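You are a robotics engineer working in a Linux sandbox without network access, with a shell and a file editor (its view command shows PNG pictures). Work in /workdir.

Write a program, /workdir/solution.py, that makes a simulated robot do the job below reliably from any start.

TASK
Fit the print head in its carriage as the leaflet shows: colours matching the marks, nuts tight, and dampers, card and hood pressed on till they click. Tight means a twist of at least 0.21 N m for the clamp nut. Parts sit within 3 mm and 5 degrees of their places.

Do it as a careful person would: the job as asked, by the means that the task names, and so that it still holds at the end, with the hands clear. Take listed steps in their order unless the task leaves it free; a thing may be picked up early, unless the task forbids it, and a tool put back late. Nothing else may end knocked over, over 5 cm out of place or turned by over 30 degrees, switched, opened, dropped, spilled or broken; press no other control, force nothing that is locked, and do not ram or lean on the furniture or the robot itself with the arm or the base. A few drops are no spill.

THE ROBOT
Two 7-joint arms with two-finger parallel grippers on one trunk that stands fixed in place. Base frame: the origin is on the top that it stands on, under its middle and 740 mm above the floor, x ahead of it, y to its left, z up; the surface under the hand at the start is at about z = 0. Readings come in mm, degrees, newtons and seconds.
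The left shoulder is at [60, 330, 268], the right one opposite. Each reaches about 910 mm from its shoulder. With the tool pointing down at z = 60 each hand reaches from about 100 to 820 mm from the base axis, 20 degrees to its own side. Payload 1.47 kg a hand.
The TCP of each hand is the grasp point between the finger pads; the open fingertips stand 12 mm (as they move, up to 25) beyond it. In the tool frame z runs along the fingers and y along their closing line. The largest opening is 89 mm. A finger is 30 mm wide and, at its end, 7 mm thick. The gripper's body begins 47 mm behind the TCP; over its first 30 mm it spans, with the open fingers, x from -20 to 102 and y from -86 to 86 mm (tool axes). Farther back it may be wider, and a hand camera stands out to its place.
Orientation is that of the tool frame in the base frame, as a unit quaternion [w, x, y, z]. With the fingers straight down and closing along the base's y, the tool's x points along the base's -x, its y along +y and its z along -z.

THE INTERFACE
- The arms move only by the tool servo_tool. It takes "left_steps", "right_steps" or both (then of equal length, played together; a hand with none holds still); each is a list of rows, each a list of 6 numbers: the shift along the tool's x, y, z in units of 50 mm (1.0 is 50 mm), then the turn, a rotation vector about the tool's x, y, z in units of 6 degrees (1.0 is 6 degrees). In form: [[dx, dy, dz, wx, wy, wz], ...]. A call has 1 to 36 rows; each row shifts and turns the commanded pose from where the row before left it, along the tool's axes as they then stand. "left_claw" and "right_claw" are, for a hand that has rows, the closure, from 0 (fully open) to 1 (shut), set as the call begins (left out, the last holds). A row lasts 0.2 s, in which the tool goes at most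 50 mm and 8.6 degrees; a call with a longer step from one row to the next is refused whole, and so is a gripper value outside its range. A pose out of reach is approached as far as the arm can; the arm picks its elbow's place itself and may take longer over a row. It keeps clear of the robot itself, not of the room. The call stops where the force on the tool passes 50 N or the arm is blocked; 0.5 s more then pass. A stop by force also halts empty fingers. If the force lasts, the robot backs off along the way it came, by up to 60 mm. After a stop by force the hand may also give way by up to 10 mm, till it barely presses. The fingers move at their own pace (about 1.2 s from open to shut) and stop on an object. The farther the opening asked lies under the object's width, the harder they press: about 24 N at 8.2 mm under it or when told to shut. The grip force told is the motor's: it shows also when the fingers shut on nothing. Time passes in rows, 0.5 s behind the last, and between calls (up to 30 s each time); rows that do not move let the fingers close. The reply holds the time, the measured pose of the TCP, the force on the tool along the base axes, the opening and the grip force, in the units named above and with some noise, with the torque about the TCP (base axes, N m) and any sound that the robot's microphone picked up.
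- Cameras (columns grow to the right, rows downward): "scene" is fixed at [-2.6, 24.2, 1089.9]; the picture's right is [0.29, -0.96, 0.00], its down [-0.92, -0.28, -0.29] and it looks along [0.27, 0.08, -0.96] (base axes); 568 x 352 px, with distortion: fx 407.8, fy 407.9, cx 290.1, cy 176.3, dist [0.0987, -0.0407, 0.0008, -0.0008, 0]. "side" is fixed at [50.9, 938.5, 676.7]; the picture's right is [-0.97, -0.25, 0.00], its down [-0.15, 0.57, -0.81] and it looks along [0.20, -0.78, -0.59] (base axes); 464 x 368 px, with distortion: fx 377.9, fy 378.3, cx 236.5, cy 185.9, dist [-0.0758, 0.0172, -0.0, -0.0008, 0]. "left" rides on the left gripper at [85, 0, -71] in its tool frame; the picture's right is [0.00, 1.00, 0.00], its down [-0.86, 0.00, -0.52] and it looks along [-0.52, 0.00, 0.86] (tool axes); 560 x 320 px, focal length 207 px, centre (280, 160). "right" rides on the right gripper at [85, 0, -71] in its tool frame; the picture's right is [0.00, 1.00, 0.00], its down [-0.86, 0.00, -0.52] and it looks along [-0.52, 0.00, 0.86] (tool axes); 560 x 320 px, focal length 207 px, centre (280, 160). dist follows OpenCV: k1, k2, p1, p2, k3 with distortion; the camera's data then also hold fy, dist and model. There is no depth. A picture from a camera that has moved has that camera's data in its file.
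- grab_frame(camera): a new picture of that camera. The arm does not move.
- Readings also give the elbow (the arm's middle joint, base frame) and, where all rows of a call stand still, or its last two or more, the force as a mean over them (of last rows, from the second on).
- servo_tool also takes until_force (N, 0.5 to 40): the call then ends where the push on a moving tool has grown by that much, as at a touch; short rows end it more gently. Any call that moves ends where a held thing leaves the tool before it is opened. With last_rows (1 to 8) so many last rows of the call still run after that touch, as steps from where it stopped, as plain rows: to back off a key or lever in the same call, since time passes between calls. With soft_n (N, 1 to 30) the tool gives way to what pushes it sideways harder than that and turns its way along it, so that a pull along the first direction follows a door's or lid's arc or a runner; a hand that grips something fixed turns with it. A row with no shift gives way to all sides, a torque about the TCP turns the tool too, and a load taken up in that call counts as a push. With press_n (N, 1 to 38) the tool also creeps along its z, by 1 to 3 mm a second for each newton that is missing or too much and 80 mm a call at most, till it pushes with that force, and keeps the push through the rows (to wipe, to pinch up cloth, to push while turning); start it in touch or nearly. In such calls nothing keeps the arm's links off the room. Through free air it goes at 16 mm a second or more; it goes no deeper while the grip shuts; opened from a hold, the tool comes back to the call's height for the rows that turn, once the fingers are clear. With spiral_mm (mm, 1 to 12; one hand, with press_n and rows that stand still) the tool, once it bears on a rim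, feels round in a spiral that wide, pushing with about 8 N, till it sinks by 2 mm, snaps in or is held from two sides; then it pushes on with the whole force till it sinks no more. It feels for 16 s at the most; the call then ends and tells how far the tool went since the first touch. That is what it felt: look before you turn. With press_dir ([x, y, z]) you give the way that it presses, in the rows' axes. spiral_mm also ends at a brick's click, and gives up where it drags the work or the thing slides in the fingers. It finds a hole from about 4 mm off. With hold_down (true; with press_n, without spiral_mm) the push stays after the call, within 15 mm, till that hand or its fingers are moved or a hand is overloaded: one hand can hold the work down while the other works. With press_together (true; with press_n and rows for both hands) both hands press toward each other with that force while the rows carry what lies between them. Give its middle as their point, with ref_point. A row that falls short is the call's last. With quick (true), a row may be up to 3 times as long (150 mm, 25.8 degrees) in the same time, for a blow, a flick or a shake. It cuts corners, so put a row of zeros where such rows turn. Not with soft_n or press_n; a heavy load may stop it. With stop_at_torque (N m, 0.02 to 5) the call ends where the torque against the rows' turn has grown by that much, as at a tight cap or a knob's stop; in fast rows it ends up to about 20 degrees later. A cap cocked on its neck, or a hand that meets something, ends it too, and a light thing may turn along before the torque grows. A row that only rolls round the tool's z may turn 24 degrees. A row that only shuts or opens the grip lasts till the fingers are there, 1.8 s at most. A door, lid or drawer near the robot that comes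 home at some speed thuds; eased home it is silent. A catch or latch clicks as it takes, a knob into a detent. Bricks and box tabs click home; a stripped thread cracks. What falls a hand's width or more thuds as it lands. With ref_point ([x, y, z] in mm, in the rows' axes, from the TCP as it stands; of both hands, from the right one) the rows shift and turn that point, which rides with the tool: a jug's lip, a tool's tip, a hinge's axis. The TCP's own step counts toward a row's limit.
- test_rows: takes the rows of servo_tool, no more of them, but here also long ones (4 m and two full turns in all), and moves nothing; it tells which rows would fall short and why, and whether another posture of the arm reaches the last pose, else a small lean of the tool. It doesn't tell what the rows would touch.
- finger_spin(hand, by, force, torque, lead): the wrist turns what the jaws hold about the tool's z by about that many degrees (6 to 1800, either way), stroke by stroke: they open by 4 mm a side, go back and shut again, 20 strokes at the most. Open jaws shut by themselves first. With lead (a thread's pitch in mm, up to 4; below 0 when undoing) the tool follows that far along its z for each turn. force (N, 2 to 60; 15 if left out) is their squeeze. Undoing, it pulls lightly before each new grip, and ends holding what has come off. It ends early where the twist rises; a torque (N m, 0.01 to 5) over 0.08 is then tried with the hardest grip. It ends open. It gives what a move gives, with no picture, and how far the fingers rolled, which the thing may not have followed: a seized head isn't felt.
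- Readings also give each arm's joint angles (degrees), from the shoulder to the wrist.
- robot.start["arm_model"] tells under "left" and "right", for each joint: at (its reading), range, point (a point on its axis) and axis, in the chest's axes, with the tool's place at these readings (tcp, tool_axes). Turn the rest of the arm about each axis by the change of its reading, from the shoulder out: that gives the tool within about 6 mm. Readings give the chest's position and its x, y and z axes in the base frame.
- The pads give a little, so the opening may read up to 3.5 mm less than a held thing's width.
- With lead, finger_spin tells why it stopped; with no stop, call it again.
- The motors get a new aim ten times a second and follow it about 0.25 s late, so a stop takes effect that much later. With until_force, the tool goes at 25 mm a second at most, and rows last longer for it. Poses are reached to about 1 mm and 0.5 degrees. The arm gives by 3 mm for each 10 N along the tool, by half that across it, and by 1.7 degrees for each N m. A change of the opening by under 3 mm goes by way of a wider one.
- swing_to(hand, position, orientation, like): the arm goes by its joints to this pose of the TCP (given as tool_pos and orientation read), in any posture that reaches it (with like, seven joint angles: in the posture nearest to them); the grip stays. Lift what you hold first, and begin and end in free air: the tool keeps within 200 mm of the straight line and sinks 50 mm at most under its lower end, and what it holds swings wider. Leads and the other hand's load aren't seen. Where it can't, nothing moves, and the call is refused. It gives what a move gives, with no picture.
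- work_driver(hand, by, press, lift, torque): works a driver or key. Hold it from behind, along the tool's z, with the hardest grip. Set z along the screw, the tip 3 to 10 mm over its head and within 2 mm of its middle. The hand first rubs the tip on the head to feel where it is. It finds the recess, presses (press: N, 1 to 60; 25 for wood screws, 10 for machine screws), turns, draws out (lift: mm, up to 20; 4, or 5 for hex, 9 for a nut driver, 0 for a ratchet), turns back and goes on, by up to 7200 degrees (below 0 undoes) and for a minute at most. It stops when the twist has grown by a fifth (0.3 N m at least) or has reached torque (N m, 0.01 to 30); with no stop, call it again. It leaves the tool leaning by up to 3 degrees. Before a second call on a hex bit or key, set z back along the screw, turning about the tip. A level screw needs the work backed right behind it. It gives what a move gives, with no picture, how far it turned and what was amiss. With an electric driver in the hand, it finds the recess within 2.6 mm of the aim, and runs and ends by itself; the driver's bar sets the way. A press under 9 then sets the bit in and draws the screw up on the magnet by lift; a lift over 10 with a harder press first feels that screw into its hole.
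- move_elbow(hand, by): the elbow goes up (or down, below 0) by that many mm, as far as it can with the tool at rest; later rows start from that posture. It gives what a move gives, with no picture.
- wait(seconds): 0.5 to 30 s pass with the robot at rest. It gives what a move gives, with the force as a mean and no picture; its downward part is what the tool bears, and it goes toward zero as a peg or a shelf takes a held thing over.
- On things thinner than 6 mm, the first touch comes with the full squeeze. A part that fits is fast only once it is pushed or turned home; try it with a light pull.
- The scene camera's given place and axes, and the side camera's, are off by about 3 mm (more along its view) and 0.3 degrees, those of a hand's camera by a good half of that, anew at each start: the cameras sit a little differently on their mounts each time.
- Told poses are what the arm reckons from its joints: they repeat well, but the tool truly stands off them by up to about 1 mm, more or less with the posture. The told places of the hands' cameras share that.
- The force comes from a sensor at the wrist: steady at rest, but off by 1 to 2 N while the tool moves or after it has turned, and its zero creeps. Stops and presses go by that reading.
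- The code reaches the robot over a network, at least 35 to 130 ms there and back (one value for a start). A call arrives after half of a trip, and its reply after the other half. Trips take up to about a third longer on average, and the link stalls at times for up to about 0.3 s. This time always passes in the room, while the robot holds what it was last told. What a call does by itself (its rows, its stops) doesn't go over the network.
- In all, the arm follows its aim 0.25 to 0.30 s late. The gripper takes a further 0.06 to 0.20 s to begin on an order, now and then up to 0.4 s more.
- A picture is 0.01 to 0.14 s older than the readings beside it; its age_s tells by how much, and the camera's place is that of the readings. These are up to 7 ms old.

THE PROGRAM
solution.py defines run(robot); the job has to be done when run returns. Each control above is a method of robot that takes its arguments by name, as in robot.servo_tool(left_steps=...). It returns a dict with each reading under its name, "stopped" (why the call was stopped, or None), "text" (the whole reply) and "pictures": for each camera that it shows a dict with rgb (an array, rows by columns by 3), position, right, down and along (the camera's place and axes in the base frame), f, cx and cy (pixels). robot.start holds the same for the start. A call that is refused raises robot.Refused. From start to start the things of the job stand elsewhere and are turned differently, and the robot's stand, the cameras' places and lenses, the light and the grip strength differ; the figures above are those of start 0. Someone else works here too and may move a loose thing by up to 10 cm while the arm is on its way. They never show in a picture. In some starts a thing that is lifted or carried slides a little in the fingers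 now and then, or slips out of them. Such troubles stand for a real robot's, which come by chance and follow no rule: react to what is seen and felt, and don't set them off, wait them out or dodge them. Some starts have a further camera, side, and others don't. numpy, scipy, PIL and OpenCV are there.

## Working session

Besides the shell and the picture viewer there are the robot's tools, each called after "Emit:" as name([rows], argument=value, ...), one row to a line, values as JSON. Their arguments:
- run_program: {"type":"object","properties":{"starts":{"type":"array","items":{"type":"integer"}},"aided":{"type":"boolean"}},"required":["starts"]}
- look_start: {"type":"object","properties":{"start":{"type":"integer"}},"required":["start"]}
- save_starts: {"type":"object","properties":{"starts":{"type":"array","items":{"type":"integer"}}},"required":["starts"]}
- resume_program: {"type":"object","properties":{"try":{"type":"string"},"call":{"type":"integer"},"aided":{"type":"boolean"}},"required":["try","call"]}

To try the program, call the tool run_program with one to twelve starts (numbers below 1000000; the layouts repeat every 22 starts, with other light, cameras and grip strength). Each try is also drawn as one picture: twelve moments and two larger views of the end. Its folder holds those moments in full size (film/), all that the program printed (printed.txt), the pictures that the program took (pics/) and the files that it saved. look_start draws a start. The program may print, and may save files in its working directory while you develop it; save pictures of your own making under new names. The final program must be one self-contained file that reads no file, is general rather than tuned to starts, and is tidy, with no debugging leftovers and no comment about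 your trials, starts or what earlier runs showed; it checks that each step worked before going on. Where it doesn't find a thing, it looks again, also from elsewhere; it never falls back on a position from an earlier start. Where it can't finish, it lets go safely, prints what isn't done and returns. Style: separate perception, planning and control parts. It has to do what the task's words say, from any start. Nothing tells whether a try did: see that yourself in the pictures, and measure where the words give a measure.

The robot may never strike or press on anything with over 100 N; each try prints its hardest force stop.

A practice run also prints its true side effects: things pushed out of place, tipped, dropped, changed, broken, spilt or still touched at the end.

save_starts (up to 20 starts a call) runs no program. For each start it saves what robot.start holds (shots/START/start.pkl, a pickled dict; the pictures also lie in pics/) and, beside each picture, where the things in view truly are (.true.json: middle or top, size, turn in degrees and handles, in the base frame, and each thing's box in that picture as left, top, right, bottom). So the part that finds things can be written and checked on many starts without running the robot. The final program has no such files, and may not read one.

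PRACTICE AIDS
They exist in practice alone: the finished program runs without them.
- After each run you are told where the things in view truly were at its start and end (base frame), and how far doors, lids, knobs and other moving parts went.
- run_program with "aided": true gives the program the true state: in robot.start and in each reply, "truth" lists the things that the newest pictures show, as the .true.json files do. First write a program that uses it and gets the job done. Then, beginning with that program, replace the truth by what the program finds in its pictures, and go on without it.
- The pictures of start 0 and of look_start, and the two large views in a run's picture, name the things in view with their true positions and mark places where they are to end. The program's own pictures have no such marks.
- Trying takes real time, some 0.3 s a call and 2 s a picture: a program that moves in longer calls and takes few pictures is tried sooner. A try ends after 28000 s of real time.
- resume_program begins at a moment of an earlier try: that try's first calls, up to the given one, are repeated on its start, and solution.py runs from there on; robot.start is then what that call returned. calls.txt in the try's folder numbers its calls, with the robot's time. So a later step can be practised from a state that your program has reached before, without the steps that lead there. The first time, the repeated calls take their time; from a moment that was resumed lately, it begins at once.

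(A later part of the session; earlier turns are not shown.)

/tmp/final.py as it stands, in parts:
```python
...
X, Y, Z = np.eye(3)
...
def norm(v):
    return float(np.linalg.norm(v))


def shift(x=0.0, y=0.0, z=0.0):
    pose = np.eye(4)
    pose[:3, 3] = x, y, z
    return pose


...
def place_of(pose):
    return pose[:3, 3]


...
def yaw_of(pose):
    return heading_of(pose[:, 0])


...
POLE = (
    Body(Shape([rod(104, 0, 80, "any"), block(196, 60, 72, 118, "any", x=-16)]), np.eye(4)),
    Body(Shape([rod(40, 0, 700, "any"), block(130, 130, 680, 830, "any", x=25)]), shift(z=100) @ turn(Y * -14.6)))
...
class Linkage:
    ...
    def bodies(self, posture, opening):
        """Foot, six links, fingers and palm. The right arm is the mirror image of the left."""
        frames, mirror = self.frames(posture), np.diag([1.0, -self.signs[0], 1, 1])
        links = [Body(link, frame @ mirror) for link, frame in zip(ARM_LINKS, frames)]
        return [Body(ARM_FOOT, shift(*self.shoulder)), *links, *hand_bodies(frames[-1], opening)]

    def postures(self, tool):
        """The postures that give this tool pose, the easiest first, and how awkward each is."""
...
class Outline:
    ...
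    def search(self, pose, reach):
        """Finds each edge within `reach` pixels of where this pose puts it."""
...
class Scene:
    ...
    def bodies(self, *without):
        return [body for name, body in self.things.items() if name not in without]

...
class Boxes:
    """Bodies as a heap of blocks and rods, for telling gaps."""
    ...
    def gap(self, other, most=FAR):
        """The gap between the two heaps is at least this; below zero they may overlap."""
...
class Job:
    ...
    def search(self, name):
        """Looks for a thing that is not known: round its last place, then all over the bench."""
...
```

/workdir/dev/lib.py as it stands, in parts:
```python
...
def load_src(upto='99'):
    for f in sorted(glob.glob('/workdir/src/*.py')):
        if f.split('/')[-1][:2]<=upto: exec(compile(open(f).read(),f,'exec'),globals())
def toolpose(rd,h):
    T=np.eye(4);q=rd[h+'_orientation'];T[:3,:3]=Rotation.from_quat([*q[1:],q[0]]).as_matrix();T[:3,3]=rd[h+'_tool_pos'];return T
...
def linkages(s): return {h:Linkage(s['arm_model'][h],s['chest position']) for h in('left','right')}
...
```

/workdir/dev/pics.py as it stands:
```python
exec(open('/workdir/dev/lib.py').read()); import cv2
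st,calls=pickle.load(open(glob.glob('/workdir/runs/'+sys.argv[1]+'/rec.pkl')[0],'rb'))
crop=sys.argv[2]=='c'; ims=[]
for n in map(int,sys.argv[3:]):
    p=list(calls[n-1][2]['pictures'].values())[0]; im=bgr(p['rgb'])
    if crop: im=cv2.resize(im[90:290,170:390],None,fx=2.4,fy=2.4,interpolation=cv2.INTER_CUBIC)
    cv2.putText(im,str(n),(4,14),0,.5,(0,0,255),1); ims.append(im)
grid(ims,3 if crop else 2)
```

Emit:
run_program(starts=[80,83,86,67,74,60,47,54,51,48,46,79])

```text
start 80: the program ran to its end; ended at 930 s after 403 calls; force stops 0; side effects: none; picture: runs/014_start80/film.png
truly, at the start (base frame, mm): print head middle [469.0, 483.0, 17.0], turned 70.0 degrees; clamp frame middle [312.0, 428.0, 7.0], turned -64.0 degrees; clamp nut middle [183.0, -92.0, 10.0], turned -1.0 degrees; clamp nut middle [112.0, 240.0, 10.0], turned -117.0 degrees; black damper middle [315.0, 11.0, 20.0], turned -80.0 degrees; cyan damper middle [170.0, 145.0, 20.0], turned -178.0 degrees; magenta damper middle [105.0, 103.0, 20.0], turned 145.0 degrees; yellow damper middle [115.0, 45.0, 20.0], turned -48.0 degrees; white damper middle [184.0, 251.0, 20.0], turned 40.0 degrees; driver card middle [247.0, 257.0, 23.0], turned -166.0 degrees; damper hood middle [637.0, 280.0, 19.0], turned 128.0 degrees; print head leaflet middle [497.0, -66.0, 133.0], turned -139.0 degrees; peg board middle [148.0, -14.0, 8.0], turned -135.0 degrees
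truly, at the end (base frame, mm): print head middle [326.0, 198.0, 33.0], turned -135.0 degrees; clamp frame middle [325.0, 198.0, 47.0], turned -135.0 degrees; clamp nut middle [265.0, 138.0, 58.0], turned -16.0 degrees; clamp nut middle [385.0, 258.0, 58.0], turned -151.0 degrees; black damper middle [357.0, 229.0, 60.0], turned -135.0 degrees; cyan damper middle [341.0, 214.0, 60.0], turned -135.0 degrees; magenta damper middle [326.0, 198.0, 60.0], turned -135.0 degrees; yellow damper middle [310.0, 183.0, 60.0], turned 45.0 degrees; white damper middle [184.0, 251.0, 20.0], turned 40.0 degrees; driver card middle [247.0, 257.0, 23.0], turned -166.0 degrees; damper hood middle [637.0, 280.0, 19.0], turned 128.0 degrees; print head leaflet middle [497.0, -66.0, 133.0], turned -139.0 degrees; peg board middle [148.0, -14.0, 8.0], turned -135.0 degrees
Trying again: the white is out of reach that way.
Trying again: the white is out of reach that way.
Trying again: the white is out of reach that way.
Trying again: the white is out of reach that way.
Trying again: the white is out of reach that way.
Stopped: the white could not be fitted. Not done: white, card, hood.
heard snap|snap|snap|snap
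mishaps 5 real 1286 cpu 109

start 83: the program ran to its end; ended at 875 s after 379 calls; force stops 0; side effects: none; picture: runs/014_start83/film.png
truly, at the start (base frame, mm): print head middle [332.0, 413.0, 17.0], turned -125.0 degrees; clamp frame middle [515.0, 365.0, 7.0], turned -139.0 degrees; clamp nut middle [178.0, -154.0, 10.0], turned -133.0 degrees; clamp nut middle [238.0, -76.0, 10.0], turned -138.0 degrees; black damper middle [170.0, 271.0, 20.0], turned 159.0 degrees; cyan damper middle [504.0, 189.0, 20.0], turned -58.0 degrees; magenta damper middle [189.0, 44.0, 30.0], turned 171.0 degrees; yellow damper middle [306.0, 305.0, 20.0], turned 125.0 degrees; white damper middle [468.0, 164.0, 20.0], turned -149.0 degrees; driver card middle [31.0, 140.0, 23.0], turned -105.0 degrees; damper hood middle [610.0, 246.0, 19.0], turned 112.0 degrees; print head leaflet middle [503.0, -45.0, 133.0], turned -130.0 degrees; peg board middle [115.0, -31.0, 8.0], turned -129.0 degrees
truly, at the end (base frame, mm): print head middle [325.0, 198.0, 33.0], turned -135.0 degrees; clamp frame middle [326.0, 197.0, 47.0], turned -135.0 degrees; clamp nut middle [265.0, 138.0, 58.0], turned -92.0 degrees; clamp nut middle [385.0, 258.0, 58.0], turned -120.0 degrees; black damper middle [356.0, 229.0, 60.0], turned -135.0 degrees; cyan damper middle [341.0, 214.0, 60.0], turned -135.0 degrees; magenta damper middle [325.0, 198.0, 60.0], turned -135.0 degrees; yellow damper middle [310.0, 182.0, 60.0], turned 45.0 degrees; white damper middle [294.0, 167.0, 60.0], turned -135.0 degrees; driver card middle [366.0, 157.0, 40.0], turned -135.0 degrees; damper hood middle [326.0, 197.0, 67.0], turned 45.0 degrees; print head leaflet middle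 [503.0, -45.0, 133.0], turned -130.0 degrees; peg board middle [115.0, -31.0, 8.0], turned -129.0 degrees
All parts are fitted.
heard snap|snap|snap|snap|snap|snap|snap
mishaps 0 real 1168 cpu 80

start 86: the program ran to its end; ended at 895 s after 371 calls; force stops 0; side effects: none; picture: runs/014_start86/film.png
truly, at the start (base frame, mm): print head middle [98.0, -199.0, 17.0], turned 106.0 degrees; clamp frame middle [191.0, 168.0, 7.0], turned 116.0 degrees; clamp nut middle [351.0, -300.0, 10.0], turned -21.0 degrees; clamp nut middle [587.0, -504.0, 10.0], turned 117.0 degrees; black damper middle [529.0, -123.0, 20.0], turned 153.0 degrees; cyan damper middle [271.0, -222.0, 20.0], turned -18.0 degrees; magenta damper middle [459.0, -100.0, 20.0], turned 92.0 degrees; yellow damper middle [765.0, -304.0, 20.0], turned -70.0 degrees; white damper middle [585.0, -222.0, 20.0], turned 166.0 degrees; driver card middle [299.0, -400.0, 23.0], turned -50.0 degrees; damper hood middle [169.0, -69.0, 19.0], turned 7.0 degrees; print head leaflet middle [592.0, 57.0, 133.0], turned -44.0 degrees; peg board middle [580.0, -346.0, 8.0], turned -45.0 degrees
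truly, at the end (base frame, mm): print head middle [368.0, -170.0, 33.0], turned -45.0 degrees; clamp frame middle [368.0, -169.0, 47.0], turned 135.0 degrees; clamp nut middle [308.0, -109.0, 58.0], turned -21.0 degrees; clamp nut middle [428.0, -230.0, 58.0], turned 98.0 degrees; black damper middle [337.0, -138.0, 60.0], turned -45.0 degrees; cyan damper middle [353.0, -154.0, 60.0], turned -45.0 degrees; magenta damper middle [368.0, -170.0, 60.0], turned 135.0 degrees; yellow damper middle [384.0, -185.0, 60.0], turned 134.0 degrees; white damper middle [399.0, -201.0, 60.0], turned 134.0 degrees; driver card middle [409.0, -128.0, 39.0], turned -45.0 degrees; damper hood middle [368.0, -169.0, 67.0], turned -45.0 degrees
All parts are fitted.
heard snap|snap|snap|snap|snap|snap|snap
mishaps 0 real 1153 cpu 79

start 67: the program ran to its end; ended at 896 s after 370 calls; force stops 0; side effects: none; picture: runs/014_start67/film.png
truly, at the start (base frame, mm): print head middle [134.0, -159.0, 17.0], turned -104.0 degrees; clamp frame middle [173.0, 62.0, 7.0], turned -143.0 degrees; clamp nut middle [683.0, -495.0, 10.0], turned 96.0 degrees; clamp nut middle [271.0, -216.0, 10.0], turned 125.0 degrees; black damper middle [461.0, -94.0, 20.0], turned 167.0 degrees; cyan damper middle [418.0, -409.0, 20.0], turned -72.0 degrees; magenta damper middle [533.0, -419.0, 7.0], turned 32.0 degrees; yellow damper middle [567.0, -183.0, 20.0], turned -150.0 degrees; white damper middle [606.0, -290.0, 20.0], turned 41.0 degrees; driver card middle [570.0, -505.0, 23.0], turned -32.0 degrees; damper hood middle [250.0, -19.0, 19.0], turned -155.0 degrees; print head leaflet middle [633.0, -17.0, 133.0], turned -42.0 degrees; peg board middle [571.0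, -363.0, 8.0], turned -48.0 degrees
truly, at the end (base frame, mm): print head middle [368.0, -170.0, 33.0], turned -45.0 degrees; clamp frame middle [368.0, -170.0, 47.0], turned 135.0 degrees; clamp nut middle [428.0, -230.0, 58.0], turned 81.0 degrees; clamp nut middle [308.0, -110.0, 58.0], turned 125.0 degrees; black damper middle [337.0, -138.0, 60.0], turned -45.0 degrees; cyan damper middle [352.0, -154.0, 60.0], turned -45.0 degrees; magenta damper middle [368.0, -170.0, 60.0], turned 136.0 degrees; yellow damper middle [384.0, -185.0, 60.0], turned -45.0 degrees; white damper middle [606.0, -290.0, 20.0], turned 41.0 degrees; driver card middle [570.0, -505.0, 23.0], turned -32.0 degrees; damper hood middle [250.0, -19.0, 19.0], turned -155.0 degrees
Trying again: the white is not where it was.
Trying again: the white is not where it was.
Trying again: the white is not where it was.
Trying again: the white is not where it was.
Trying again: the white is not where it was.
Stopped: the white could not be fitted. Not done: white, card, hood.
heard snap|snap|snap|snap
mishaps 5 real 1161 cpu 92

start 74: the program ran to its end; ended at 1053 s after 454 calls; force stops 0; side effects: none; picture: runs/014_start74/film.png
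truly, at the start (base frame, mm): print head middle [404.0, 511.0, 17.0], turned -82.0 degrees; clamp frame middle [526.0, 413.0, 7.0], turned -111.0 degrees; clamp nut middle [191.0, 217.0, 10.0], turned 103.0 degrees; clamp nut middle [194.0, 300.0, 10.0], turned -49.0 degrees; black damper middle [159.0, 114.0, 20.0], turned -129.0 degrees; cyan damper middle [89.0, 17.0, 20.0], turned 95.0 degrees; magenta damper middle [233.0, 87.0, 10.0], turned 45.0 degrees; yellow damper middle [174.0, -143.0, 20.0], turned -102.0 degrees; white damper middle [155.0, 256.0, 20.0], turned 90.0 degrees; driver card middle [263.0, -18.0, 23.0], turned 51.0 degrees; damper hood middle [611.0, 269.0, 19.0], turned -65.0 degrees; print head leaflet middle [474.0, -50.0, 133.0], turned -144.0 degrees; peg board middle [148.0, -14.0, 8.0], turned -135.0 degrees
truly, at the end (base frame, mm): print head middle [325.0, 199.0, 33.0], turned -135.0 degrees; clamp frame middle [325.0, 198.0, 47.0], turned -135.0 degrees; clamp nut middle [265.0, 138.0, 58.0], turned 33.0 degrees; clamp nut middle [385.0, 258.0, 58.0], turned -31.0 degrees; black damper middle [357.0, 230.0, 60.0], turned -135.0 degrees; cyan damper middle [341.0, 214.0, 60.0], turned 45.0 degrees; magenta damper middle [325.0, 199.0, 60.0], turned -135.0 degrees; yellow damper middle [310.0, 183.0, 60.0], turned -135.0 degrees; white damper middle [294.0, 167.0, 60.0], turned -135.0 degrees; driver card middle [366.0, 157.0, 39.0], turned 45.0 degrees; damper hood middle [325.0, 198.0, 67.0], turned -135.0 degrees; print head leaflet middle [474.0, -50.0, 133.0], turned -144.0 degrees; peg board middle [148.0, -14.0, 8.0], turned -135.0 degrees
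All parts are fitted.
heard snap|snap|snap|snap|snap|snap|snap
mishaps 1 real 1458 cpu 114

start 60: the program ran to its end; ended at 1021 s after 438 calls; force stops 0; side effects: none; picture: runs/014_start60/film.png
truly, at the start (base frame, mm): print head middle [233.0, 499.0, 17.0], turned 10.0 degrees; clamp frame middle [392.0, 467.0, 7.0], turned -120.0 degrees; clamp nut middle [236.0, -6.0, 10.0], turned -4.0 degrees; clamp nut middle [148.0, 141.0, 10.0], turned 166.0 degrees; black damper middle [315.0, 89.0, 24.0], turned -162.0 degrees; cyan damper middle [166.0, 90.0, 20.0], turned 95.0 degrees; magenta damper middle [459.0, 50.0, 20.0], turned 97.0 degrees; yellow damper middle [275.0, 200.0, 23.0], turned 80.0 degrees; white damper middle [467.0, 140.0, 20.0], turned 69.0 degrees; driver card middle [460.0, -85.0, 23.0], turned -179.0 degrees; damper hood middle [599.0, 421.0, 19.0], turned 94.0 degrees; print head leaflet middle [622.0, 86.0, 133.0], turned -94.0 degrees; peg board middle [365.0, -55.0, 8.0], turned -90.0 degrees
truly, at the end (base frame, mm): print head middle [340.0, 220.0, 33.0], turned -90.0 degrees; clamp frame middle [340.0, 221.0, 47.0], turned -91.0 degrees; clamp nut middle [340.0, 135.0, 58.0], turned -28.0 degrees; clamp nut middle [340.0, 305.0, 58.0], turned 177.0 degrees; black damper middle [340.0, 264.0, 60.0], turned -90.0 degrees; cyan damper middle [340.0, 242.0, 60.0], turned 90.0 degrees; magenta damper middle [340.0, 220.0, 60.0], turned 90.0 degrees; yellow damper middle [340.0, 198.0, 60.0], turned 90.0 degrees; white damper middle [340.0, 176.0, 60.0], turned 89.0 degrees; driver card middle [398.0, 220.0, 40.0], turned 90.0 degrees; damper hood middle [340.0, 221.0, 67.0], turned 90.0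 degrees; peg board middle [365.0, -55.0, 8.0], turned -90.0 degrees
Trying again: a swing was stopped: stopped (left hand): the held thing left the tool; the commanded pose is now the measured one.
Trying again: a swing was stopped: stopped (left hand): the held thing left the tool; the commanded pose is now the measured one.
All parts are fitted.
heard snap|snap|snap|snap|snap|snap|snap
mishaps 2 real 1345 cpu 94

start 47: the program ran to its end; ended at 922 s after 405 calls; force stops 0; side effects: none; picture: runs/014_start47/film.png
truly, at the start (base frame, mm): print head middle [269.0, 504.0, 17.0], turned 62.0 degrees; clamp frame middle [194.0, 291.0, 7.0], turned 61.0 degrees; clamp nut middle [473.0, 272.0, 10.0], turned 31.0 degrees; clamp nut middle [164.0, 93.0, 10.0], turned -79.0 degrees; black damper middle [227.0, 63.0, 20.0], turned -134.0 degrees; cyan damper middle [489.0, 193.0, 20.0], turned 12.0 degrees; magenta damper middle [248.0, 141.0, 20.0], turned 14.0 degrees; yellow damper middle [283.0, 45.0, 20.0], turned -72.0 degrees; white damper middle [456.0, 39.0, 20.0], turned -102.0 degrees; driver card middle [271.0, -212.0, 23.0], turned 51.0 degrees; damper hood middle [498.0, 420.0, 19.0], turned 123.0 degrees; print head leaflet middle [636.0, 121.0, 133.0], turned -91.0 degrees; peg board middle [365.0, -55.0, 8.0], turned -90.0 degrees
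truly, at the end (base frame, mm): print head middle [340.0, 220.0, 33.0], turned -90.0 degrees; clamp frame middle [340.0, 219.0, 47.0], turned 90.0 degrees; clamp nut middle [340.0, 305.0, 58.0], turned 45.0 degrees; clamp nut middle [340.0, 135.0, 58.0], turned -144.0 degrees; black damper middle [340.0, 264.0, 60.0], turned -90.0 degrees; cyan damper middle [340.0, 242.0, 60.0], turned 90.0 degrees; magenta damper middle [340.0, 220.0, 60.0], turned 90.0 degrees; yellow damper middle [340.0, 198.0, 60.0], turned -91.0 degrees; white damper middle [340.0, 176.0, 60.0], turned -90.0 degrees; driver card middle [398.0, 220.0, 39.0], turned 90.0 degrees; damper hood middle [340.0, 219.0, 67.0], turned 90.0 degrees; peg board middle [365.0, -55.0, 8.0], turned -90.0 degrees
Trying again: the frame is out of reach that way.
Trying again: the frame is out of reach that way.
All parts are fitted.
heard snap|snap|snap|snap|snap|snap|snap
mishaps 2 real 1199 cpu 72

start 54: the program ran to its end; ended at 1073 s after 512 calls; force stops 0; side effects: none; picture: runs/014_start54/film.png
truly, at the start (base frame, mm): print head middle [195.0, 382.0, 17.0], turned -154.0 degrees; clamp frame middle [352.0, 478.0, 7.0], turned -84.0 degrees; clamp nut middle [504.0, -84.0, 10.0], turned 121.0 degrees; clamp nut middle [184.0, 218.0, 10.0], turned -91.0 degrees; black damper middle [152.0, 89.0, 20.0], turned -50.0 degrees; cyan damper middle [136.0, 164.0, 20.0], turned 143.0 degrees; magenta damper middle [162.0, -128.0, 20.0], turned 32.0 degrees; yellow damper middle [463.0, 94.0, 20.0], turned -18.0 degrees; white damper middle [483.0, 249.0, 20.0], turned 100.0 degrees; driver card middle [476.0, -163.0, 23.0], turned -47.0 degrees; damper hood middle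 [517.0, 518.0, 19.0], turned -140.0 degrees; peg board middle [365.0, -55.0, 8.0], turned -90.0 degrees; print head leaflet middle [658.0, 101.0, 133.0], turned -92.0 degrees
truly, at the end (base frame, mm): print head middle [340.0, 220.0, 33.0], turned -90.0 degrees; clamp frame middle [341.0, 220.0, 47.0], turned -90.0 degrees; clamp nut middle [340.0, 135.0, 58.0], turned 22.0 degrees; clamp nut middle [340.0, 305.0, 58.0], turned -79.0 degrees; black damper middle [340.0, 264.0, 60.0], turned -90.0 degrees; cyan damper middle [340.0, 242.0, 60.0], turned 89.0 degrees; magenta damper middle [340.0, 220.0, 60.0], turned -90.0 degrees; yellow damper middle [340.0, 198.0, 60.0], turned 90.0 degrees; white damper middle [340.0, 176.0, 60.0], turned -90.0 degrees; driver card middle [398.0, 220.0, 40.0], turned -91.0 degrees; damper hood middle [341.0, 220.0, 67.0], turned 90.0 degrees; peg board middle [365.0, -55.0, 8.0], turned -90.0 degrees
Trying again: the head is crooked in the fingers.
Trying again: the fingers missed the nut 2.
Trying again: a swing was stopped: stopped (left hand): the held thing left the tool; the commanded pose is now the measured one.
All parts are fitted.
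heard snap|snap|snap|snap|snap|snap|snap
mishaps 3 real 1371 cpu 90

start 51: the program ran to its end; ended at 1031 s after 470 calls; force stops 0; side effects: none; picture: runs/014_start51/film.png
truly, at the start (base frame, mm): print head middle [220.0, 384.0, 17.0], turned 53.0 degrees; clamp frame middle [255.0, 622.0, 7.0], turned 112.0 degrees; clamp nut middle [213.0, 247.0, 10.0], turned 111.0 degrees; clamp nut middle [233.0, 193.0, 10.0], turned 25.0 degrees; black damper middle [230.0, 60.0, 20.0], turned 167.0 degrees; cyan damper middle [454.0, 378.0, 20.0], turned 116.0 degrees; magenta damper middle [511.0, -211.0, 20.0], turned 97.0 degrees; yellow damper middle [453.0, 95.0, 7.0], turned 161.0 degrees; white damper middle [485.0, 75.0, 20.0], turned -103.0 degrees; driver card middle [181.0, 100.0, 23.0], turned -128.0 degrees; damper hood middle [468.0, 481.0, 19.0], turned -60.0 degrees; peg board middle [365.0, -55.0, 8.0], turned -90.0 degrees; print head leaflet middle [638.0, 96.0, 133.0], turned -86.0 degrees
truly, at the end (base frame, mm): print head middle [340.0, 220.0, 33.0], turned -90.0 degrees; clamp frame middle [340.0, 220.0, 47.0], turned 90.0 degrees; clamp nut middle [340.0, 135.0, 58.0], turned -6.0 degrees; clamp nut middle [340.0, 305.0, 58.0], turned -47.0 degrees; black damper middle [340.0, 264.0, 60.0], turned 90.0 degrees; cyan damper middle [340.0, 242.0, 60.0], turned 90.0 degrees; magenta damper middle [340.0, 220.0, 60.0], turned 90.0 degrees; yellow damper middle [340.0, 198.0, 60.0], turned -90.0 degrees; white damper middle [340.0, 176.0, 60.0], turned -90.0 degrees; driver card middle [398.0, 220.0, 39.0], turned -90.0 degrees; damper hood middle [340.0, 220.0, 67.0], turned -90.0 degrees; peg board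 middle [365.0, -55.0, 8.0], turned -90.0 degrees
Trying again: the nut 2 is not where it was.
All parts are fitted.
heard snap|snap|snap|snap|snap|snap|snap|pop|snap
mishaps 1 real 1314 cpu 94

start 48: the program ran to its end; ended at 934 s after 402 calls; force stops 0; side effects: none; picture: runs/014_start48/film.png
truly, at the start (base frame, mm): print head middle [193.0, 406.0, 17.0], turned 148.0 degrees; clamp frame middle [338.0, 469.0, 7.0], turned -108.0 degrees; clamp nut middle [277.0, -181.0, 10.0], turned -139.0 degrees; clamp nut middle [439.0, 0.0, 10.0], turned -19.0 degrees; black damper middle [382.0, 80.0, 20.0], turned 71.0 degrees; cyan damper middle [179.0, 175.0, 20.0], turned -84.0 degrees; magenta damper middle [194.0, 35.0, 20.0], turned 75.0 degrees; yellow damper middle [469.0, 202.0, 20.0], turned 124.0 degrees; white damper middle [469.0, 63.0, 20.0], turned 169.0 degrees; driver card middle [480.0, -78.0, 23.0], turned -115.0 degrees; damper hood middle [542.0, 428.0, 19.0], turned -169.0 degrees; print head leaflet middle [629.0, 53.0, 133.0], turned -91.0 degrees; peg board middle [365.0, -55.0, 8.0], turned -90.0 degrees
truly, at the end (base frame, mm): print head middle [340.0, 220.0, 33.0], turned -90.0 degrees; clamp frame middle [340.0, 220.0, 47.0], turned -90.0 degrees; clamp nut middle [340.0, 135.0, 58.0], turned -143.0 degrees; clamp nut middle [340.0, 305.0, 58.0], turned -12.0 degrees; black damper middle [340.0, 264.0, 60.0], turned 90.0 degrees; cyan damper middle [340.0, 242.0, 60.0], turned -90.0 degrees; magenta damper middle [340.0, 220.0, 60.0], turned 90.0 degrees; yellow damper middle [340.0, 198.0, 60.0], turned 89.0 degrees; white damper middle [340.0, 176.0, 60.0], turned -90.0 degrees; driver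 card middle [398.0, 220.0, 39.0], turned -89.0 degrees; damper hood middle [340.0, 220.0, 67.0], turned 90.0 degrees; peg board middle [365.0, -55.0, 8.0], turned -90.0 degrees
All parts are fitted.
heard snap|snap|snap|snap|snap|snap|snap
mishaps 0 real 1199 cpu 82

start 46: the program ran to its end; ended at 1056 s after 450 calls; force stops 0; side effects: none; picture: runs/014_start46/film.png
truly, at the start (base frame, mm): print head middle [132.0, -135.0, 17.0], turned 57.0 degrees; clamp frame middle [181.0, 143.0, 7.0], turned -112.0 degrees; clamp nut middle [763.0, -354.0, 10.0], turned 156.0 degrees; clamp nut middle [323.0, -286.0, 10.0], turned -114.0 degrees; black damper middle [515.0, -286.0, 20.0], turned 136.0 degrees; cyan damper middle [471.0, -111.0, 20.0], turned 38.0 degrees; magenta damper middle [540.0, -310.0, 7.0], turned 46.0 degrees; yellow damper middle [563.0, -295.0, 20.0], turned 46.0 degrees; white damper middle [576.0, -387.0, 15.0], turned 117.0 degrees; driver card middle [549.0, -171.0, 23.0], turned 38.0 degrees; damper hood middle [350.0, 93.0, 19.0], turned -143.0 degrees; print head leaflet middle [658.0, -22.0, 133.0], turned -44.0 degrees; peg board middle [530.0, -429.0, 8.0], turned -63.0 degrees
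truly, at the end (base frame, mm): print head middle [368.0, -170.0, 33.0], turned -45.0 degrees; clamp frame middle [367.0, -170.0, 47.0], turned -45.0 degrees; clamp nut middle [428.0, -230.0, 58.0], turned 76.0 degrees; clamp nut middle [308.0, -110.0, 58.0], turned -109.0 degrees; black damper middle [337.0, -139.0, 60.0], turned 135.0 degrees; cyan damper middle [352.0, -154.0, 60.0], turned 135.0 degrees; magenta damper middle [368.0, -170.0, 60.0], turned -45.0 degrees; yellow damper middle [383.0, -185.0, 60.0], turned 135.0 degrees; white damper middle [399.0, -201.0, 60.0], turned 135.0 degrees; driver card middle [409.0, -128.0, 39.0], turned -45.0 degrees; damper hood middle [367.0, -170.0, 67.0], turned 135.0 degrees
All parts are fitted.
heard snap|snap|snap|snap|snap|snap|snap
mishaps 0 real 1340 cpu 96

start 79: the program ran to its end; ended at 1420 s after 685 calls; force stops 0; side effects: ph yellow on the floor; picture: runs/014_start79/film.png
truly, at the start (base frame, mm): print head middle [239.0, 389.0, 17.0], turned -78.0 degrees; clamp frame middle [604.0, 436.0, 7.0], turned 50.0 degrees; clamp nut middle [493.0, 183.0, 10.0], turned 107.0 degrees; clamp nut middle [176.0, 284.0, 10.0], turned -112.0 degrees; black damper middle [315.0, -4.0, 20.0], turned 153.0 degrees; cyan damper middle [313.0, 290.0, 9.0], turned 135.0 degrees; magenta damper middle [130.0, 194.0, 20.0], turned 126.0 degrees; yellow damper middle [273.0, 52.0, 10.0], turned 45.0 degrees; white damper middle [282.0, -69.0, 20.0], turned -131.0 degrees; driver card middle [41.0, 119.0, 23.0], turned 27.0 degrees; damper hood middle [422.0, 510.0, 19.0], turned -137.0 degrees; print head leaflet middle [544.0, -9.0, 133.0], turned -138.0 degrees; peg board middle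 [148.0, -14.0, 8.0], turned -135.0 degrees
truly, at the end (base frame, mm): print head middle [326.0, 198.0, 33.0], turned -135.0 degrees; clamp frame middle [325.0, 197.0, 47.0], turned 44.0 degrees; clamp nut middle [265.0, 138.0, 58.0], turned 36.0 degrees; clamp nut middle [385.0, 258.0, 58.0], turned -27.0 degrees; black damper middle [357.0, 229.0, 60.0], turned -135.0 degrees; cyan damper middle [341.0, 214.0, 60.0], turned -135.0 degrees; magenta damper middle [326.0, 198.0, 60.0], turned -135.0 degrees; yellow damper middle [-195.0, -81.0, -733.0], turned 99.0 degrees; white damper middle [282.0, -69.0, 20.0], turned -131.0 degrees; driver card middle [41.0, 119.0, 23.0], turned 27.0 degrees; damper hood middle [422.0, 510.0, 19.0], turned -137.0 degrees; peg board middle [148.0, -14.0, 8.0], turned -135.0 degrees; print head leaflet middle [544.0, -9.0, 133.0], turned -138.0 degrees
Trying again: the nut 1 is crooked in the fingers.
Trying again: the yellow is not to be found.
Trying again: the yellow is not to be found.
Trying again: the yellow is not to be found.
Trying again: the yellow is not to be found.
Stopped: the yellow could not be fitted. Not done: yellow, white, card, hood.
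heard snap|snap|snap|thud
mishaps 6 real 1805 cpu 180
```

```bash
cd /workdir && grep -B42 -A6 "thud" runs/014_start79/trace.txt | grep -v "judged\|pic" | cut -c1-190; echo; grep -m1 -B7 "out of reach that" runs/014_start80/trace.txt | grep -v judged| cut -c1-260; grep -h " test \|next_move white" runs/014_start80/trace.txt | cut -c1-100;  grep -m1 -B7 "out of reach that" runs/014_start47/trace.txt | grep -v judged| cut -c1-260; echo; grep -m2 -B12 "not where it was" runs/014_start67/trace.txt | cut -c1-160
```

```text
  #348 swing r  t898 p(289.4,42.7,109.8) F(-0.1,0.1,-0.2) op88.9 q(67,4,-9,134,1,42,88)
  = examine yellow (272.4,51.3,10.1)y28.5t90.0 L0.84 S0.47 M0.51 
 = next_move yellow plan[yellow right c14.9 lean30/60 g(-25.6,0.0,27.0) op38/42] [3s]
 > take 
  #351 servo r {'right_claw': 0.57} t905 p(289.3,42.9,109.8) F(-0.1,0.0,-0.1) op38.0 
  #352 swing r  t907 p(309.3,50.6,87.6) F(-0.2,0.0,-0.1) op38.0 q(43,23,4,111,22,68,36)
  = follow yellow (272.1,51.6,10.1)y21.0t90.0 
  #356 servo r {'until_force': 5.0} t912 p(279.6,51.0,35.7) F(0.0,0.0,0.1) op38.0 
  #357 servo r {'right_claw': 1.0} t914 p(279.8,50.8,35.9) F(-0.1,0.1,0.5) op30.7 
 #360 servo r {'until_force': 15.0} t918 p(280.1,51.2,91.2) F(0.1,-0.1,-0.2) op30.7  H=25.1 held(-10.4,-0.2,36.1)(0.0,-60.1,0.0)
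 #361 swing r  t925 p(256.7,-103.1,327.1) F(0.0,0.0,-0.2) op29.9 q(47,-35,2,132,1,83,36)
 #362 swing r  t928 p(4.2,-142.3,617.0) F(0.5,0.1,0.2) op29.9 q(80,-51,28,98,-22,105,5)
 #363 swing r  t929 p(-132.3,-246.7,452.1) F(0.3,0.1,0.4) op29.9 q(108,-41,43,107,-9,121,-23)
 #364 swing r  t935 p(-335.5,-94.7,82.9) F(0.3,0.2,0.2) op29.9 q(160,58,-1,63,-19,116,160)
 = bring  None [5s]
 > set_down 
  = slid yellow (-307.3,-94.4,75.3)y0.2t5.4 
  #367 servo r {'until_force': 5.0} t939 p(-337.4,-94.6,41.8) F(-0.1,0.0,0.0) op29.9  H=-28.3 held(-8.6,-0.1,39.7)(0.0,-54.4,0.0)
  #368 servo r {'until_force': 5.0} t941 p(-337.7,-95.0,30.8) F(-0.1,-0.2,0.8) op29.9  stopped in row 9 (right hand): TOUCH H=-39.3 held(-8.6,-0.1,39.7)(0.0,-54.4,0.0)
  #369 servo r {'right_claw': 0.53} t942 p(-337.7,-95.0,30.7) F(-0.1,0.1,0.0) op42.1 
  #370 servo r {'until_force': 15.0} t946 p(-385.7,-95.2,65.3) F(0.1,-0.2,-0.1) op42.1  heard: thud
> advance yellow
 > locate yellow
  #371 swing l  t947 p(-109.1,188.4,314.3) F(-0.2,0.1,0.1) op42.1 q(140,-52,0,143,0,89,-115)
  #372 swing r  t950 p(-309.9,-76.8,121.1) F(-0.2,-0.4,-0.2) op42.1 q(138,5,8,130,-1,45,56)
  #373 servo r {'right_claw': 0.0} t952 p(-310.2,-76.9,120.9) F(0.0,-0.4,-0.2) op88.9 

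  #338 swing r  t842 p(179.7,248.4,101.9) F(0.1,-0.3,0.2) op46.4 q(74,31,5,96,-4,53,41)
  #340 pic right
  = follow white (183.7,251.3,19.9)y-140.3t0.0 
  #341 test right hand would fall short: row 4 (row 4: the arm would meet the robot's body; short by 8.0 mm and 0.0 degrees; no clear posture reaches the last pose from here; it does with the tool turned by [12.0
  #342 servo r {'right_claw': 0.48} t844 p(179.7,248.3,101.9) F(0.3,-0.2,0.2) op46.4 
  #343 servo r {'until_force': 15.0} t845 p(179.7,248.3,101.9) F(-0.1,0.0,0.0) op46.4 
  !! take Mishap the white is out of reach that way
 = next_move white plan[white right c5.8 lean0/0 g(5.0,0.0,41.7) op46/42] 
  #341 test right hand would fall short: row 4 (row 4: the arm would meet the robot's body; short by
 = next_move white plan[white right c6.3 lean0/0 g(-5.0,0.0,41.7) op46/42] [2s]
  #356 test right hand would fall short: row 4 (row 4: the arm would meet the robot's body; short by
 = next_move white plan[white right c11.8 lean0/0 g(5.0,0.0,41.7) op46/42] [2s]
  #370 test right hand would fall short: row 4 (row 4: the arm would meet the robot's body; short by
 = next_move white plan[white right c12.3 lean0/0 g(-5.0,0.0,41.7) op46/42] [3s]
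  #385 test right hand would fall short: row 4 (row 4: the arm would meet the robot's body; short by
 = next_move white plan[white right c17.8 lean0/0 g(5.0,0.0,41.7) op46/42] [2s]
  #399 test right hand would fall short: row 4 (row 4: the arm would meet the robot's body; short by
  #75 swing r  t140 p(209.5,319.1,82.7) F(0.4,0.4,-0.8) op64.0 q(76,48,1,70,-1,62,17)
  #77 pic right
  = follow frame (193.7,291.0,6.4)y-119.0t0.0 
  #78 test right hand would fall short: row 4 (row 4: the arm would meet the robot's body; short by 15.0 mm and 0.0 degrees; no clear posture reaches the last pose from here; it does with the tool turned by [7.0
  #79 servo r {'right_claw': 0.28} t142 p(209.4,319.1,83.0) F(0.3,0.4,-0.4) op64.0 
  #80 servo r {'until_force': 15.0} t143 p(209.4,319.1,83.0) F(0.1,0.1,-0.1) op64.0 
  !! take Mishap the frame is out of reach that way

  = judged  (604.9,-289.9,22.1)y-138.9t92.7 L0.26 S0.33 M0.30 
  = judged  (606.1,-289.5,19.9)y41.2t0.0 L0.38 S0.50 M0.46 
  = examine white (606.1,-289.5,19.9)y41.2t0.0 L0.38 S0.50 M0.46 
 = next_move white plan[white right c3.6 lean0/0 g(-5.0,0.0,41.7) op46/42] [2s]
 > take 
  #311 servo r {'right_claw': 0.48} t807 p(625.1,-290.8,119.9) F(0.0,0.1,-0.1) op45.6 
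  #312 swing r  t809 p(602.3,-293.1,101.6) F(0.0,-0.2,0.0) op45.6 q(0,22,4,109,-2,48,-36)
  #314 pic right
  = judged  (606.3,-290.4,19.9)y41.1t0.0 L0.31 S0.30 M0.30 
  = follow white None 
  #315 servo r {'right_claw': 0.48} t811 p(602.3,-293.0,101.5) F(-0.1,-0.2,0.0) op45.6 
  #316 servo r {'until_force': 15.0} t812 p(602.3,-293.0,101.5) F(0.1,0.0,-0.2) op45.6 
  !! take Mishap the white is not where it was
--
  = judged  (605.1,-287.1,21.2)y-148.7t99.2 L0.23 S0.20 M0.21 
  = judged  (605.7,-289.9,19.9)y-138.8t0.0 L0.42 S0.55 M0.50 
  = examine white (605.7,-289.9,19.9)y-138.8t0.0 L0.42 S0.55 M0.50 
 = next_move white plan[white right c3.6 lean0/0 g(5.0,0.0,41.7) op46/42] 
 > take 
  #324 servo r {'right_claw': 0.48} t825 p(615.3,-305.4,119.6) F(0.3,0.1,0.0) op46.5 
  #325 swing r  t828 p(602.1,-292.9,101.5) F(0.3,0.2,-0.3) op46.5 q(0,22,4,109,-2,48,144)
  #327 pic right
  = judged  (606.2,-290.0,19.9)y-138.1t0.0 L0.22 S0.38 M0.32 
  = follow white None 
  #328 servo r {'right_claw': 0.48} t830 p(602.2,-293.0,101.5) F(0.3,0.3,-0.1) op46.5 
  #329 servo r {'until_force': 15.0} t831 p(602.2,-293.0,101.5) F(-0.2,0.1,-0.1) op46.5 
  !! take Mishap the white is not where it was
```

```bash
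cd /workdir && export OMP_NUM_THREADS=1 OPENBLAS_NUM_THREADS=1 && cat > dev/stat.py <<'E'
import re,glob,sys,collections
D=collections.defaultdict(list); X=collections.defaultdict(list)
for f in sorted(glob.glob('/workdir/runs/'+sys.argv[1]+'/trace.txt')):
    L=open(f).read().split('\n'); ph=''
    for i,l in enumerate(L):
        if '> ' in l: ph=l.split()[1]
        m=re.match(r' *= follow (\w+)',l)
        if m:
            l_,s,M=map(float,re.search(r'L(\S+) S(\S+) M(\S+)',L[i-1]).groups()); D[ph,m[1]].append((M,l_,s,f.split('/')[-2][9:]))
        m=re.match(r' *= examine (\w+).* L(\S+) S(\S+) M(\S+)',l)
        if m: X[m[1]].append((float(m[4]),float(m[2]),float(m[3]),f.split('/')[-2][9:]))
for k in sorted(D):
    if k[0]=='take' or k[1] in('head','frame'): print(*k,len(D[k]),*['%.2f(%.2f,%.2f)@%s'%x for x in sorted(D[k])[:10] if x[0]<.48])
for k in sorted(X): print('ex',k,len(X[k]),*['%.2f(%.2f,%.2f)@%s'%x for x in sorted(X[k])[:9] if x[0]<.48])
E
python3 dev/stat.py '01[034]*'; cat > /tmp/c.py <<'E'
exec(open('/workdir/dev/lib.py').read()); load_src('39')
for f in sorted(glob.glob('/workdir/runs/01[34]*/rec.pkl')):
    st,calls=pickle.load(open(f,'rb')); rd=dict(st); K=linkages(st)
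    for n,(name,k,r) in enumerate(calls,1):
        if name=='test_rows':
            h='left' if 'left_steps' in k else 'right'; o='left' if h=='right' else 'right'; T=toolpose(rd,h)@shift(z=60); ps,_=K[h].postures(T)
            if not len(ps): continue
            q=ps[np.argmin(np.linalg.norm(ps-rd[h+'_joint angles'],axis=1))]; bad='fall short' in r['text']
            A=K[h].bodies(q,rd[h+'_opening']); B=K[o].bodies(np.array(rd[o+'_joint angles']),rd[o+'_opening'])+list(POLE)
            if bad or Boxes(A[2:]).gap(Boxes(B),60)<45:
                pr=sorted((round(Boxes([a]).gap(Boxes([b]),200)),i,j) for i,a in enumerate(A) for j,b in enumerate(B))[:3]
                print(f.split('/')[-2][9:],n,h[0],'BAD' if bad else '',pr,place_of(T).round(),round(yaw_of(T)),np.round(rd[o+'_joint angles'][:2]))
        if not isinstance(r,str): rd.update({a:b for a,b in r.items() if a!='pictures'})
E
python3 /tmp/c.py; grep -v "^[0-9]* ok [^[]*$" /tmp/mcout.txt
```

```text
finish frame 33
finish head 33
take black 32
take card 27
take cyan 37
take frame 39
take head 40
take hood 27 0.00(-0.94,0.00)@50 0.46(0.82,0.41)@2
take magenta 42
take nut 84 0.00(-0.88,0.00)@51 0.00(-0.87,0.00)@3 0.44(0.92,0.37)@55 0.47(0.91,0.41)@79 0.47(0.91,0.42)@79
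take white 54 0.28(0.29,0.27)@67 0.29(0.32,0.27)@67 0.30(0.31,0.30)@67 0.31(0.24,0.35)@67 0.32(0.22,0.38)@67 0.33(0.68,0.25)@63 0.36(0.70,0.28)@48 0.41(0.71,0.34)@1 0.42(0.73,0.35)@1 0.42(0.73,0.35)@1
take yellow 45
ex black 43
ex card 53
ex cyan 48
ex frame 44
ex head 45
ex hood 56 0.00(-0.95,0.00)@50 0.28(0.04,0.75)@83 0.38(0.09,0.75)@20 0.40(0.12,0.75)@45 0.40(0.15,0.64)@20 0.45(0.12,0.87)@61 0.47(0.27,0.61)@20
ex magenta 54
ex nut 101 0.00(-0.91,0.00)@18 0.00(-0.91,0.00)@3 0.00(-0.91,0.00)@51 0.00(-0.89,0.00)@54 0.00(-0.88,0.00)@45 0.00(-0.84,0.00)@63 0.42(0.94,0.35)@79 0.44(0.94,0.38)@79
ex white 74 0.30(0.09,0.56)@60 0.30(0.10,0.52)@74 0.36(0.29,0.40)@60 0.39(0.16,0.62)@58 0.40(0.15,0.66)@74 0.41(0.16,0.65)@58 0.42(0.39,0.44)@2 0.43(0.36,0.48)@10 0.43(0.50,0.40)@2
ex yellow 68 0.00(-0.86,0.00)@2 0.00(-0.34,0.04)@79 0.42(0.89,0.35)@86 0.43(0.85,0.36)@74
45 48 l  [(44, 6, 2), (47, 8, 0), (49, 8, 9)] [ 142. -128.   37.] -104 [-22. -52.]
45 78 l  [(37, 8, 9), (82, 7, 9), (101, 8, 10)] [177.  64.  23.] 37 [-41. -35.]
49 49 r  [(23, 7, 9), (23, 8, 9), (88, 8, 10)] [148.   6.  31.] 54 [ -1. -52.]
49 444 l  [(28, 6, 2), (35, 8, 2), (41, 6, 1)] [ 187. -234.   33.] 29 [  0. -52.]
50 106 r  [(23, 6, 1), (24, 8, 0), (29, 8, 1)] [138. 211.  30.] -36 [119. -52.]
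50 209 r  [(41, 8, 9), (63, 7, 9), (107, 8, 10)] [182. -88.  41.] 84 [-57. -52.]
55 97 r  [(37, 6, 2), (38, 8, 2), (51, 8, 0)] [175. 168.  23.] 93 [  2. -35.]
55 262 l  [(21, 8, 9), (35, 7, 9), (83, 8, 10)] [166.  21.  42.] 54 [  0. -52.]
55 330 r  [(23, 8, 2), (23, 8, 9), (43, 6, 2)] [ 89. 126.  42.] -22 [ -0. -35.]
55 362 r  [(14, 8, 9), (17, 7, 9), (75, 8, 10)] [119.   8.  35.] 38 [-40. -35.]
55 389 r  [(17, 8, 9), (39, 7, 9), (39, 8, 2)] [ 90. 119.  41.] 0 [ -0. -35.]
55 435 r  [(23, 8, 9), (36, 7, 9), (40, 6, 10)] [ -54. -117.   52.] -64 [-19. -35.]
57 166 r  [(27, 6, 2), (48, 8, 0), (51, 7, 0)] [187. 280.  29.] -15 [-17. -35.]
57 194 r  [(36, 8, 9), (53, 8, 2), (61, 6, 2)] [140. 110.  30.] 68 [-18. -35.]
57 457 r  [(22, 8, 9), (27, 6, 10), (39, 7, 9)] [ 45. 120.  52.] 27 [156. -52.]
58 110 r  [(14, 7, 0), (41, 8, 0), (51, 8, 1)] [116. 236.  31.] -37 [  0. -35.]
58 145 r  [(12, 7, 0), (34, 8, 0), (50, 8, 1)] [121. 236.  31.] -24 [  0. -35.]
58 177 r  [(23, 7, 0), (50, 6, 2), (50, 8, 0)] [118. 232.  31.] -48 [  0. -35.]
58 206 r  [(25, 5, 10), (31, 8, 9), (38, 4, 10)] [-208.   11.   30.] -124 [-19. -35.]
58 237 l  [(18, 8, 9), (51, 5, 10), (53, 7, 9)] [-203.   19.   30.] 28 [ 19. -52.]
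59 106 r  [(40, 7, 0), (45, 6, 2), (65, 8, 0)] [187. 328.  31.] -3 [-40. -35.]
59 133 r  [(23, 6, 2), (25, 8, 9), (44, 8, 0)] [ 76. 117.  30.] 96 [-40. -35.]
59 359 l  [(15, 6, 10), (22, 8, 9), (32, 8, 10)] [  15. -116.   33.] -61 [ 41. -52.]
63 166 r  [(27, 4, 8), (28, 5, 8), (38, 8, 0)] [228. 305.  31.] 65 [100. -52.]
63 289 l  [(30, 8, 9), (62, 6, 8), (67, 6, 7)] [ 149. -100.   42.] -69 [ 20. -52.]
63 368 r  [(22, 6, 2), (36, 8, 2), (78, 6, 1)] [178. 164.  42.] -41 [-20. -35.]
65 78 r  [(40, 6, 2), (45, 8, 9), (53, 6, 7)] [139. 135.  23.] -179 [ 18. -52.]
65 173 l  [(33, 6, 2), (39, 8, 2), (64, 5, 2)] [ 273. -333.   45.] -97 [-59. -35.]
46 81 l  [(45, 8, 9), (112, 8, 10), (120, 7, 9)] [180. 137.  23.] -112 [136. -52.]
47 78 r BAD [(12, 8, 0), (27, 7, 0), (29, 4, 8)] [209. 319.  23.] 61 [ 98. -52.]
47 94 r BAD [(12, 8, 0), (27, 4, 8), (27, 7, 0)] [209. 318.  23.] -119 [ 98. -52.]
47 172 l  [(42, 8, 9), (65, 7, 9), (98, 8, 10)] [165.  94.  30.] -103 [-19. -35.]
48 227 r  [(16, 6, 2), (23, 8, 2), (48, 8, 0)] [179. 171.  42.] 96 [-20. -35.]
48 257 r  [(36, 8, 9), (57, 7, 9), (102, 8, 10)] [192.  31.  42.] 75 [-39. -35.]
51 106 r  [(43, 6, 2), (52, 8, 0), (63, 8, 2)] [233. 192.  30.] 136 [-39. -35.]
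51 171 r  [(16, 6, 2), (21, 8, 0), (29, 8, 2)] [250. 322.  30.] 166 [-59. -52.]
54 133 r  [(38, 8, 0), (54, 8, 1), (55, 7, 0)] [185. 217.  30.] 52 [114. -52.]
54 221 r  [(32, 8, 9), (72, 6, 8), (76, 7, 9)] [152.  89.  45.] 39 [115. -52.]
60 255 r  [(34, 8, 9), (48, 7, 9), (91, 8, 10)] [166.  85.  42.] 95 [116. -52.]
67 47 l  [(22, 8, 0), (35, 8, 1), (64, 6, 1)] [ 134. -154.   37.] -104 [119. -52.]
67 76 l  [(37, 8, 9), (82, 7, 9), (101, 8, 10)] [177.  65.  22.] 37 [119. -52.]
74 109 r  [(27, 8, 0), (31, 8, 1), (35, 6, 1)] [194. 300.  30.] -9 [115. -52.]
74 208 l  [(17, 8, 9), (21, 7, 9), (78, 8, 10)] [103.  19.  33.] 7 [ 19. -52.]
74 262 l  [(45, 8, 9), (63, 6, 9), (94, 7, 9)] [228.  77.  34.] -113 [ 18. -52.]
74 318 l  [(25, 6, 7), (31, 6, 8), (50, 8, 0)] [ 173. -148.   42.] -102 [ 18. -52.]
74 348 r  [(26, 8, 0), (29, 7, 0), (38, 8, 1)] [160. 256.  35.] 0 [118. -52.]
74 373 r  [(22, 8, 9), (38, 7, 9), (71, 8, 10)] [117. 115.  42.] -45 [138. -52.]
79 46 l  [(-13, 3, 10), (-10, 4, 10), (83, 3, 9)] [238. 388.  40.] -78 [ 18. -35.]
79 108 r  [(43, 8, 0), (45, 7, 0), (53, 8, 1)] [181. 281.  31.] -15 [117. -52.]
79 325 r  [(36, 8, 0), (39, 8, 1), (40, 6, 1)] [127. 197.  42.] -53 [157. -52.]
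80 258 r  [(10, 8, 9), (29, 7, 9), (56, 8, 10)] [101. 106.  42.] -35 [137. -52.]
80 287 r  [(21, 8, 9), (32, 7, 9), (73, 8, 10)] [121.  50.  45.] 43 [137. -52.]
80 311 r  [(30, 8, 9), (45, 7, 9), (71, 8, 10)] [110. 122.  41.] -45 [137. -52.]
80 341 r BAD [(13, 8, 0), (28, 8, 1), (32, 7, 0)] [180. 248.  42.] 40 [117. -52.]
80 356 r BAD [(16, 8, 0), (32, 7, 0), (32, 8, 1)] [187. 254.  41.] -141 [117. -52.]
80 370 r BAD [(13, 8, 0), (28, 8, 1), (32, 7, 0)] [180. 248.  41.] 40 [117. -52.]
80 385 r BAD [(16, 8, 0), (32, 7, 0), (32, 8, 1)] [187. 255.  41.] -140 [117. -52.]
80 399 r BAD [(13, 8, 0), (28, 8, 1), (33, 7, 0)] [180. 248.  42.] 40 [117. -52.]
83 170 r  [(19, 8, 0), (22, 8, 1), (27, 6, 1)] [175. 269.  42.] -20 [118. -52.]
83 230 l  [(42, 8, 9), (78, 7, 9), (108, 8, 10)] [184.  45.  51.] -10 [ 20. -35.]
83 324 r  [(25, 6, 10), (30, 8, 0), (33, 8, 1)] [ 32. 140.  51.] 76 [157. -52.]
86 48 l  [(22, 8, 0), (24, 6, 1), (25, 8, 1)] [  98. -199.   37.] 107 [118. -52.]
86 351 r  [(36, 8, 9), (64, 7, 9), (68, 8, 10)] [169. -70.  33.] -173 [  0. -52.]
108 FAIL the white could not be fitted sw73/176s cpu26  [ is no way to take the white]*6
145 FAIL the nut 2 could not be fitted sw133/325s cpu89 nu>L11 nu>L9 nu>L9 nu>L9 nu>L10 nu>L10 Rother*20 [swing_to was refused: other]*5
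86
75.0114 196.761
```

```bash
cd /workdir && grep -h "white" runs/014_start60/trace.txt | head -12| cut -c1-120; grep -h "white" runs/014_start74/trace.txt | head -12| cut -c1-120; for d in runs/01[34]*; do echo -n "$(grep -h -m1 "find_anywhere white" $d/trace.txt | grep -o "L.*M[0-9.]*") | "; done; python3 dev/pics.py 014_start67 c 314 327
```

```text
 = find_anywhere white (467.1,140.4,19.9)y69.6t0.0 L0.34 S0.59 M0.49 
  = find_anywhere white (175.2,483.5,14.7)y9.7t90.0 L0.19 S0.30 M0.26 
  = find_anywhere white (476.5,556.3,6.9)y-68.1t90.0 L0.40 S0.02 M0.05 
  = examine white (467.3,140.3,19.9)y65.8t0.0 L0.09 S0.56 M0.30 
  = find_anywhere white (167.2,106.8,7.0)y19.1t90.0 L-0.18 S0.01 M0.00 
> advance white
 > locate white
  = examine white (467.0,140.7,19.9)y70.4t0.0 L0.29 S0.40 M0.36 
 = next_move white plan[white left c4.2 lean0/0 g(-5.0,0.0,41.7) op46/42] 
  = follow white (466.7,140.8,19.9)y70.7t0.0 
  = slid white None 
  = carriage_in white (340.2,220.0,-0.0)(0.0,-0.0,0.0) 
 = find_anywhere white (154.9,255.3,19.9)y90.0t0.0 L0.26 S0.64 M0.47 
  = examine white (154.9,258.0,19.9)y81.8t0.0 L0.10 S0.52 M0.30 
  = examine white (154.8,255.8,19.9)y90.2t0.0 L0.41 S0.54 M0.49 
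> advance white
 > locate white
  = examine white (154.8,256.1,19.9)y-89.8t0.0 L0.15 S0.66 M0.40 
 = next_move white plan[white right c5.2 lean15/15 g(0.0,4.7,35.6) op30/26] [10s]
  = follow white (155.3,256.3,19.9)y-89.1t0.0 
  = slid white None 
> advance white
 > locate white
  = examine white (120.4,111.3,19.9)y135.3t0.0 L0.75 S0.47 M0.51 
L0.09 S0.80 M0.38 | L0.24 S0.62 M0.45 | L0.39 S0.69 M0.57 | L0.43 S0.72 M0.61 | L0.47 S0.67 M0.60 | L0.29 S0.76 M0.55 | L0.14 S0.58 M0.36 | L0.41 S0.66 M0.56 | L0.23 S0.77 M0.51 | L0.07 S0.75 M0.34 | L0.29 S0.57 M0.45 | L0.08 S0.58 M0.30 | L0.32 S0.73 M0.55 | L0.27 S0.60 M0.46 | L0.13 S0.63 M0.37 | L0.31 S0.71 M0.54 | L0.34 S0.59 M0.49 | L0.11 S0.73 M0.39 | L0.26 S0.64 M0.47 | L0.31 S0.65 M0.51 | L0.33 S0.68 M0.54 | L0.34 S0.77 M0.58 | L0.17 S0.74 M0.45 | 
```

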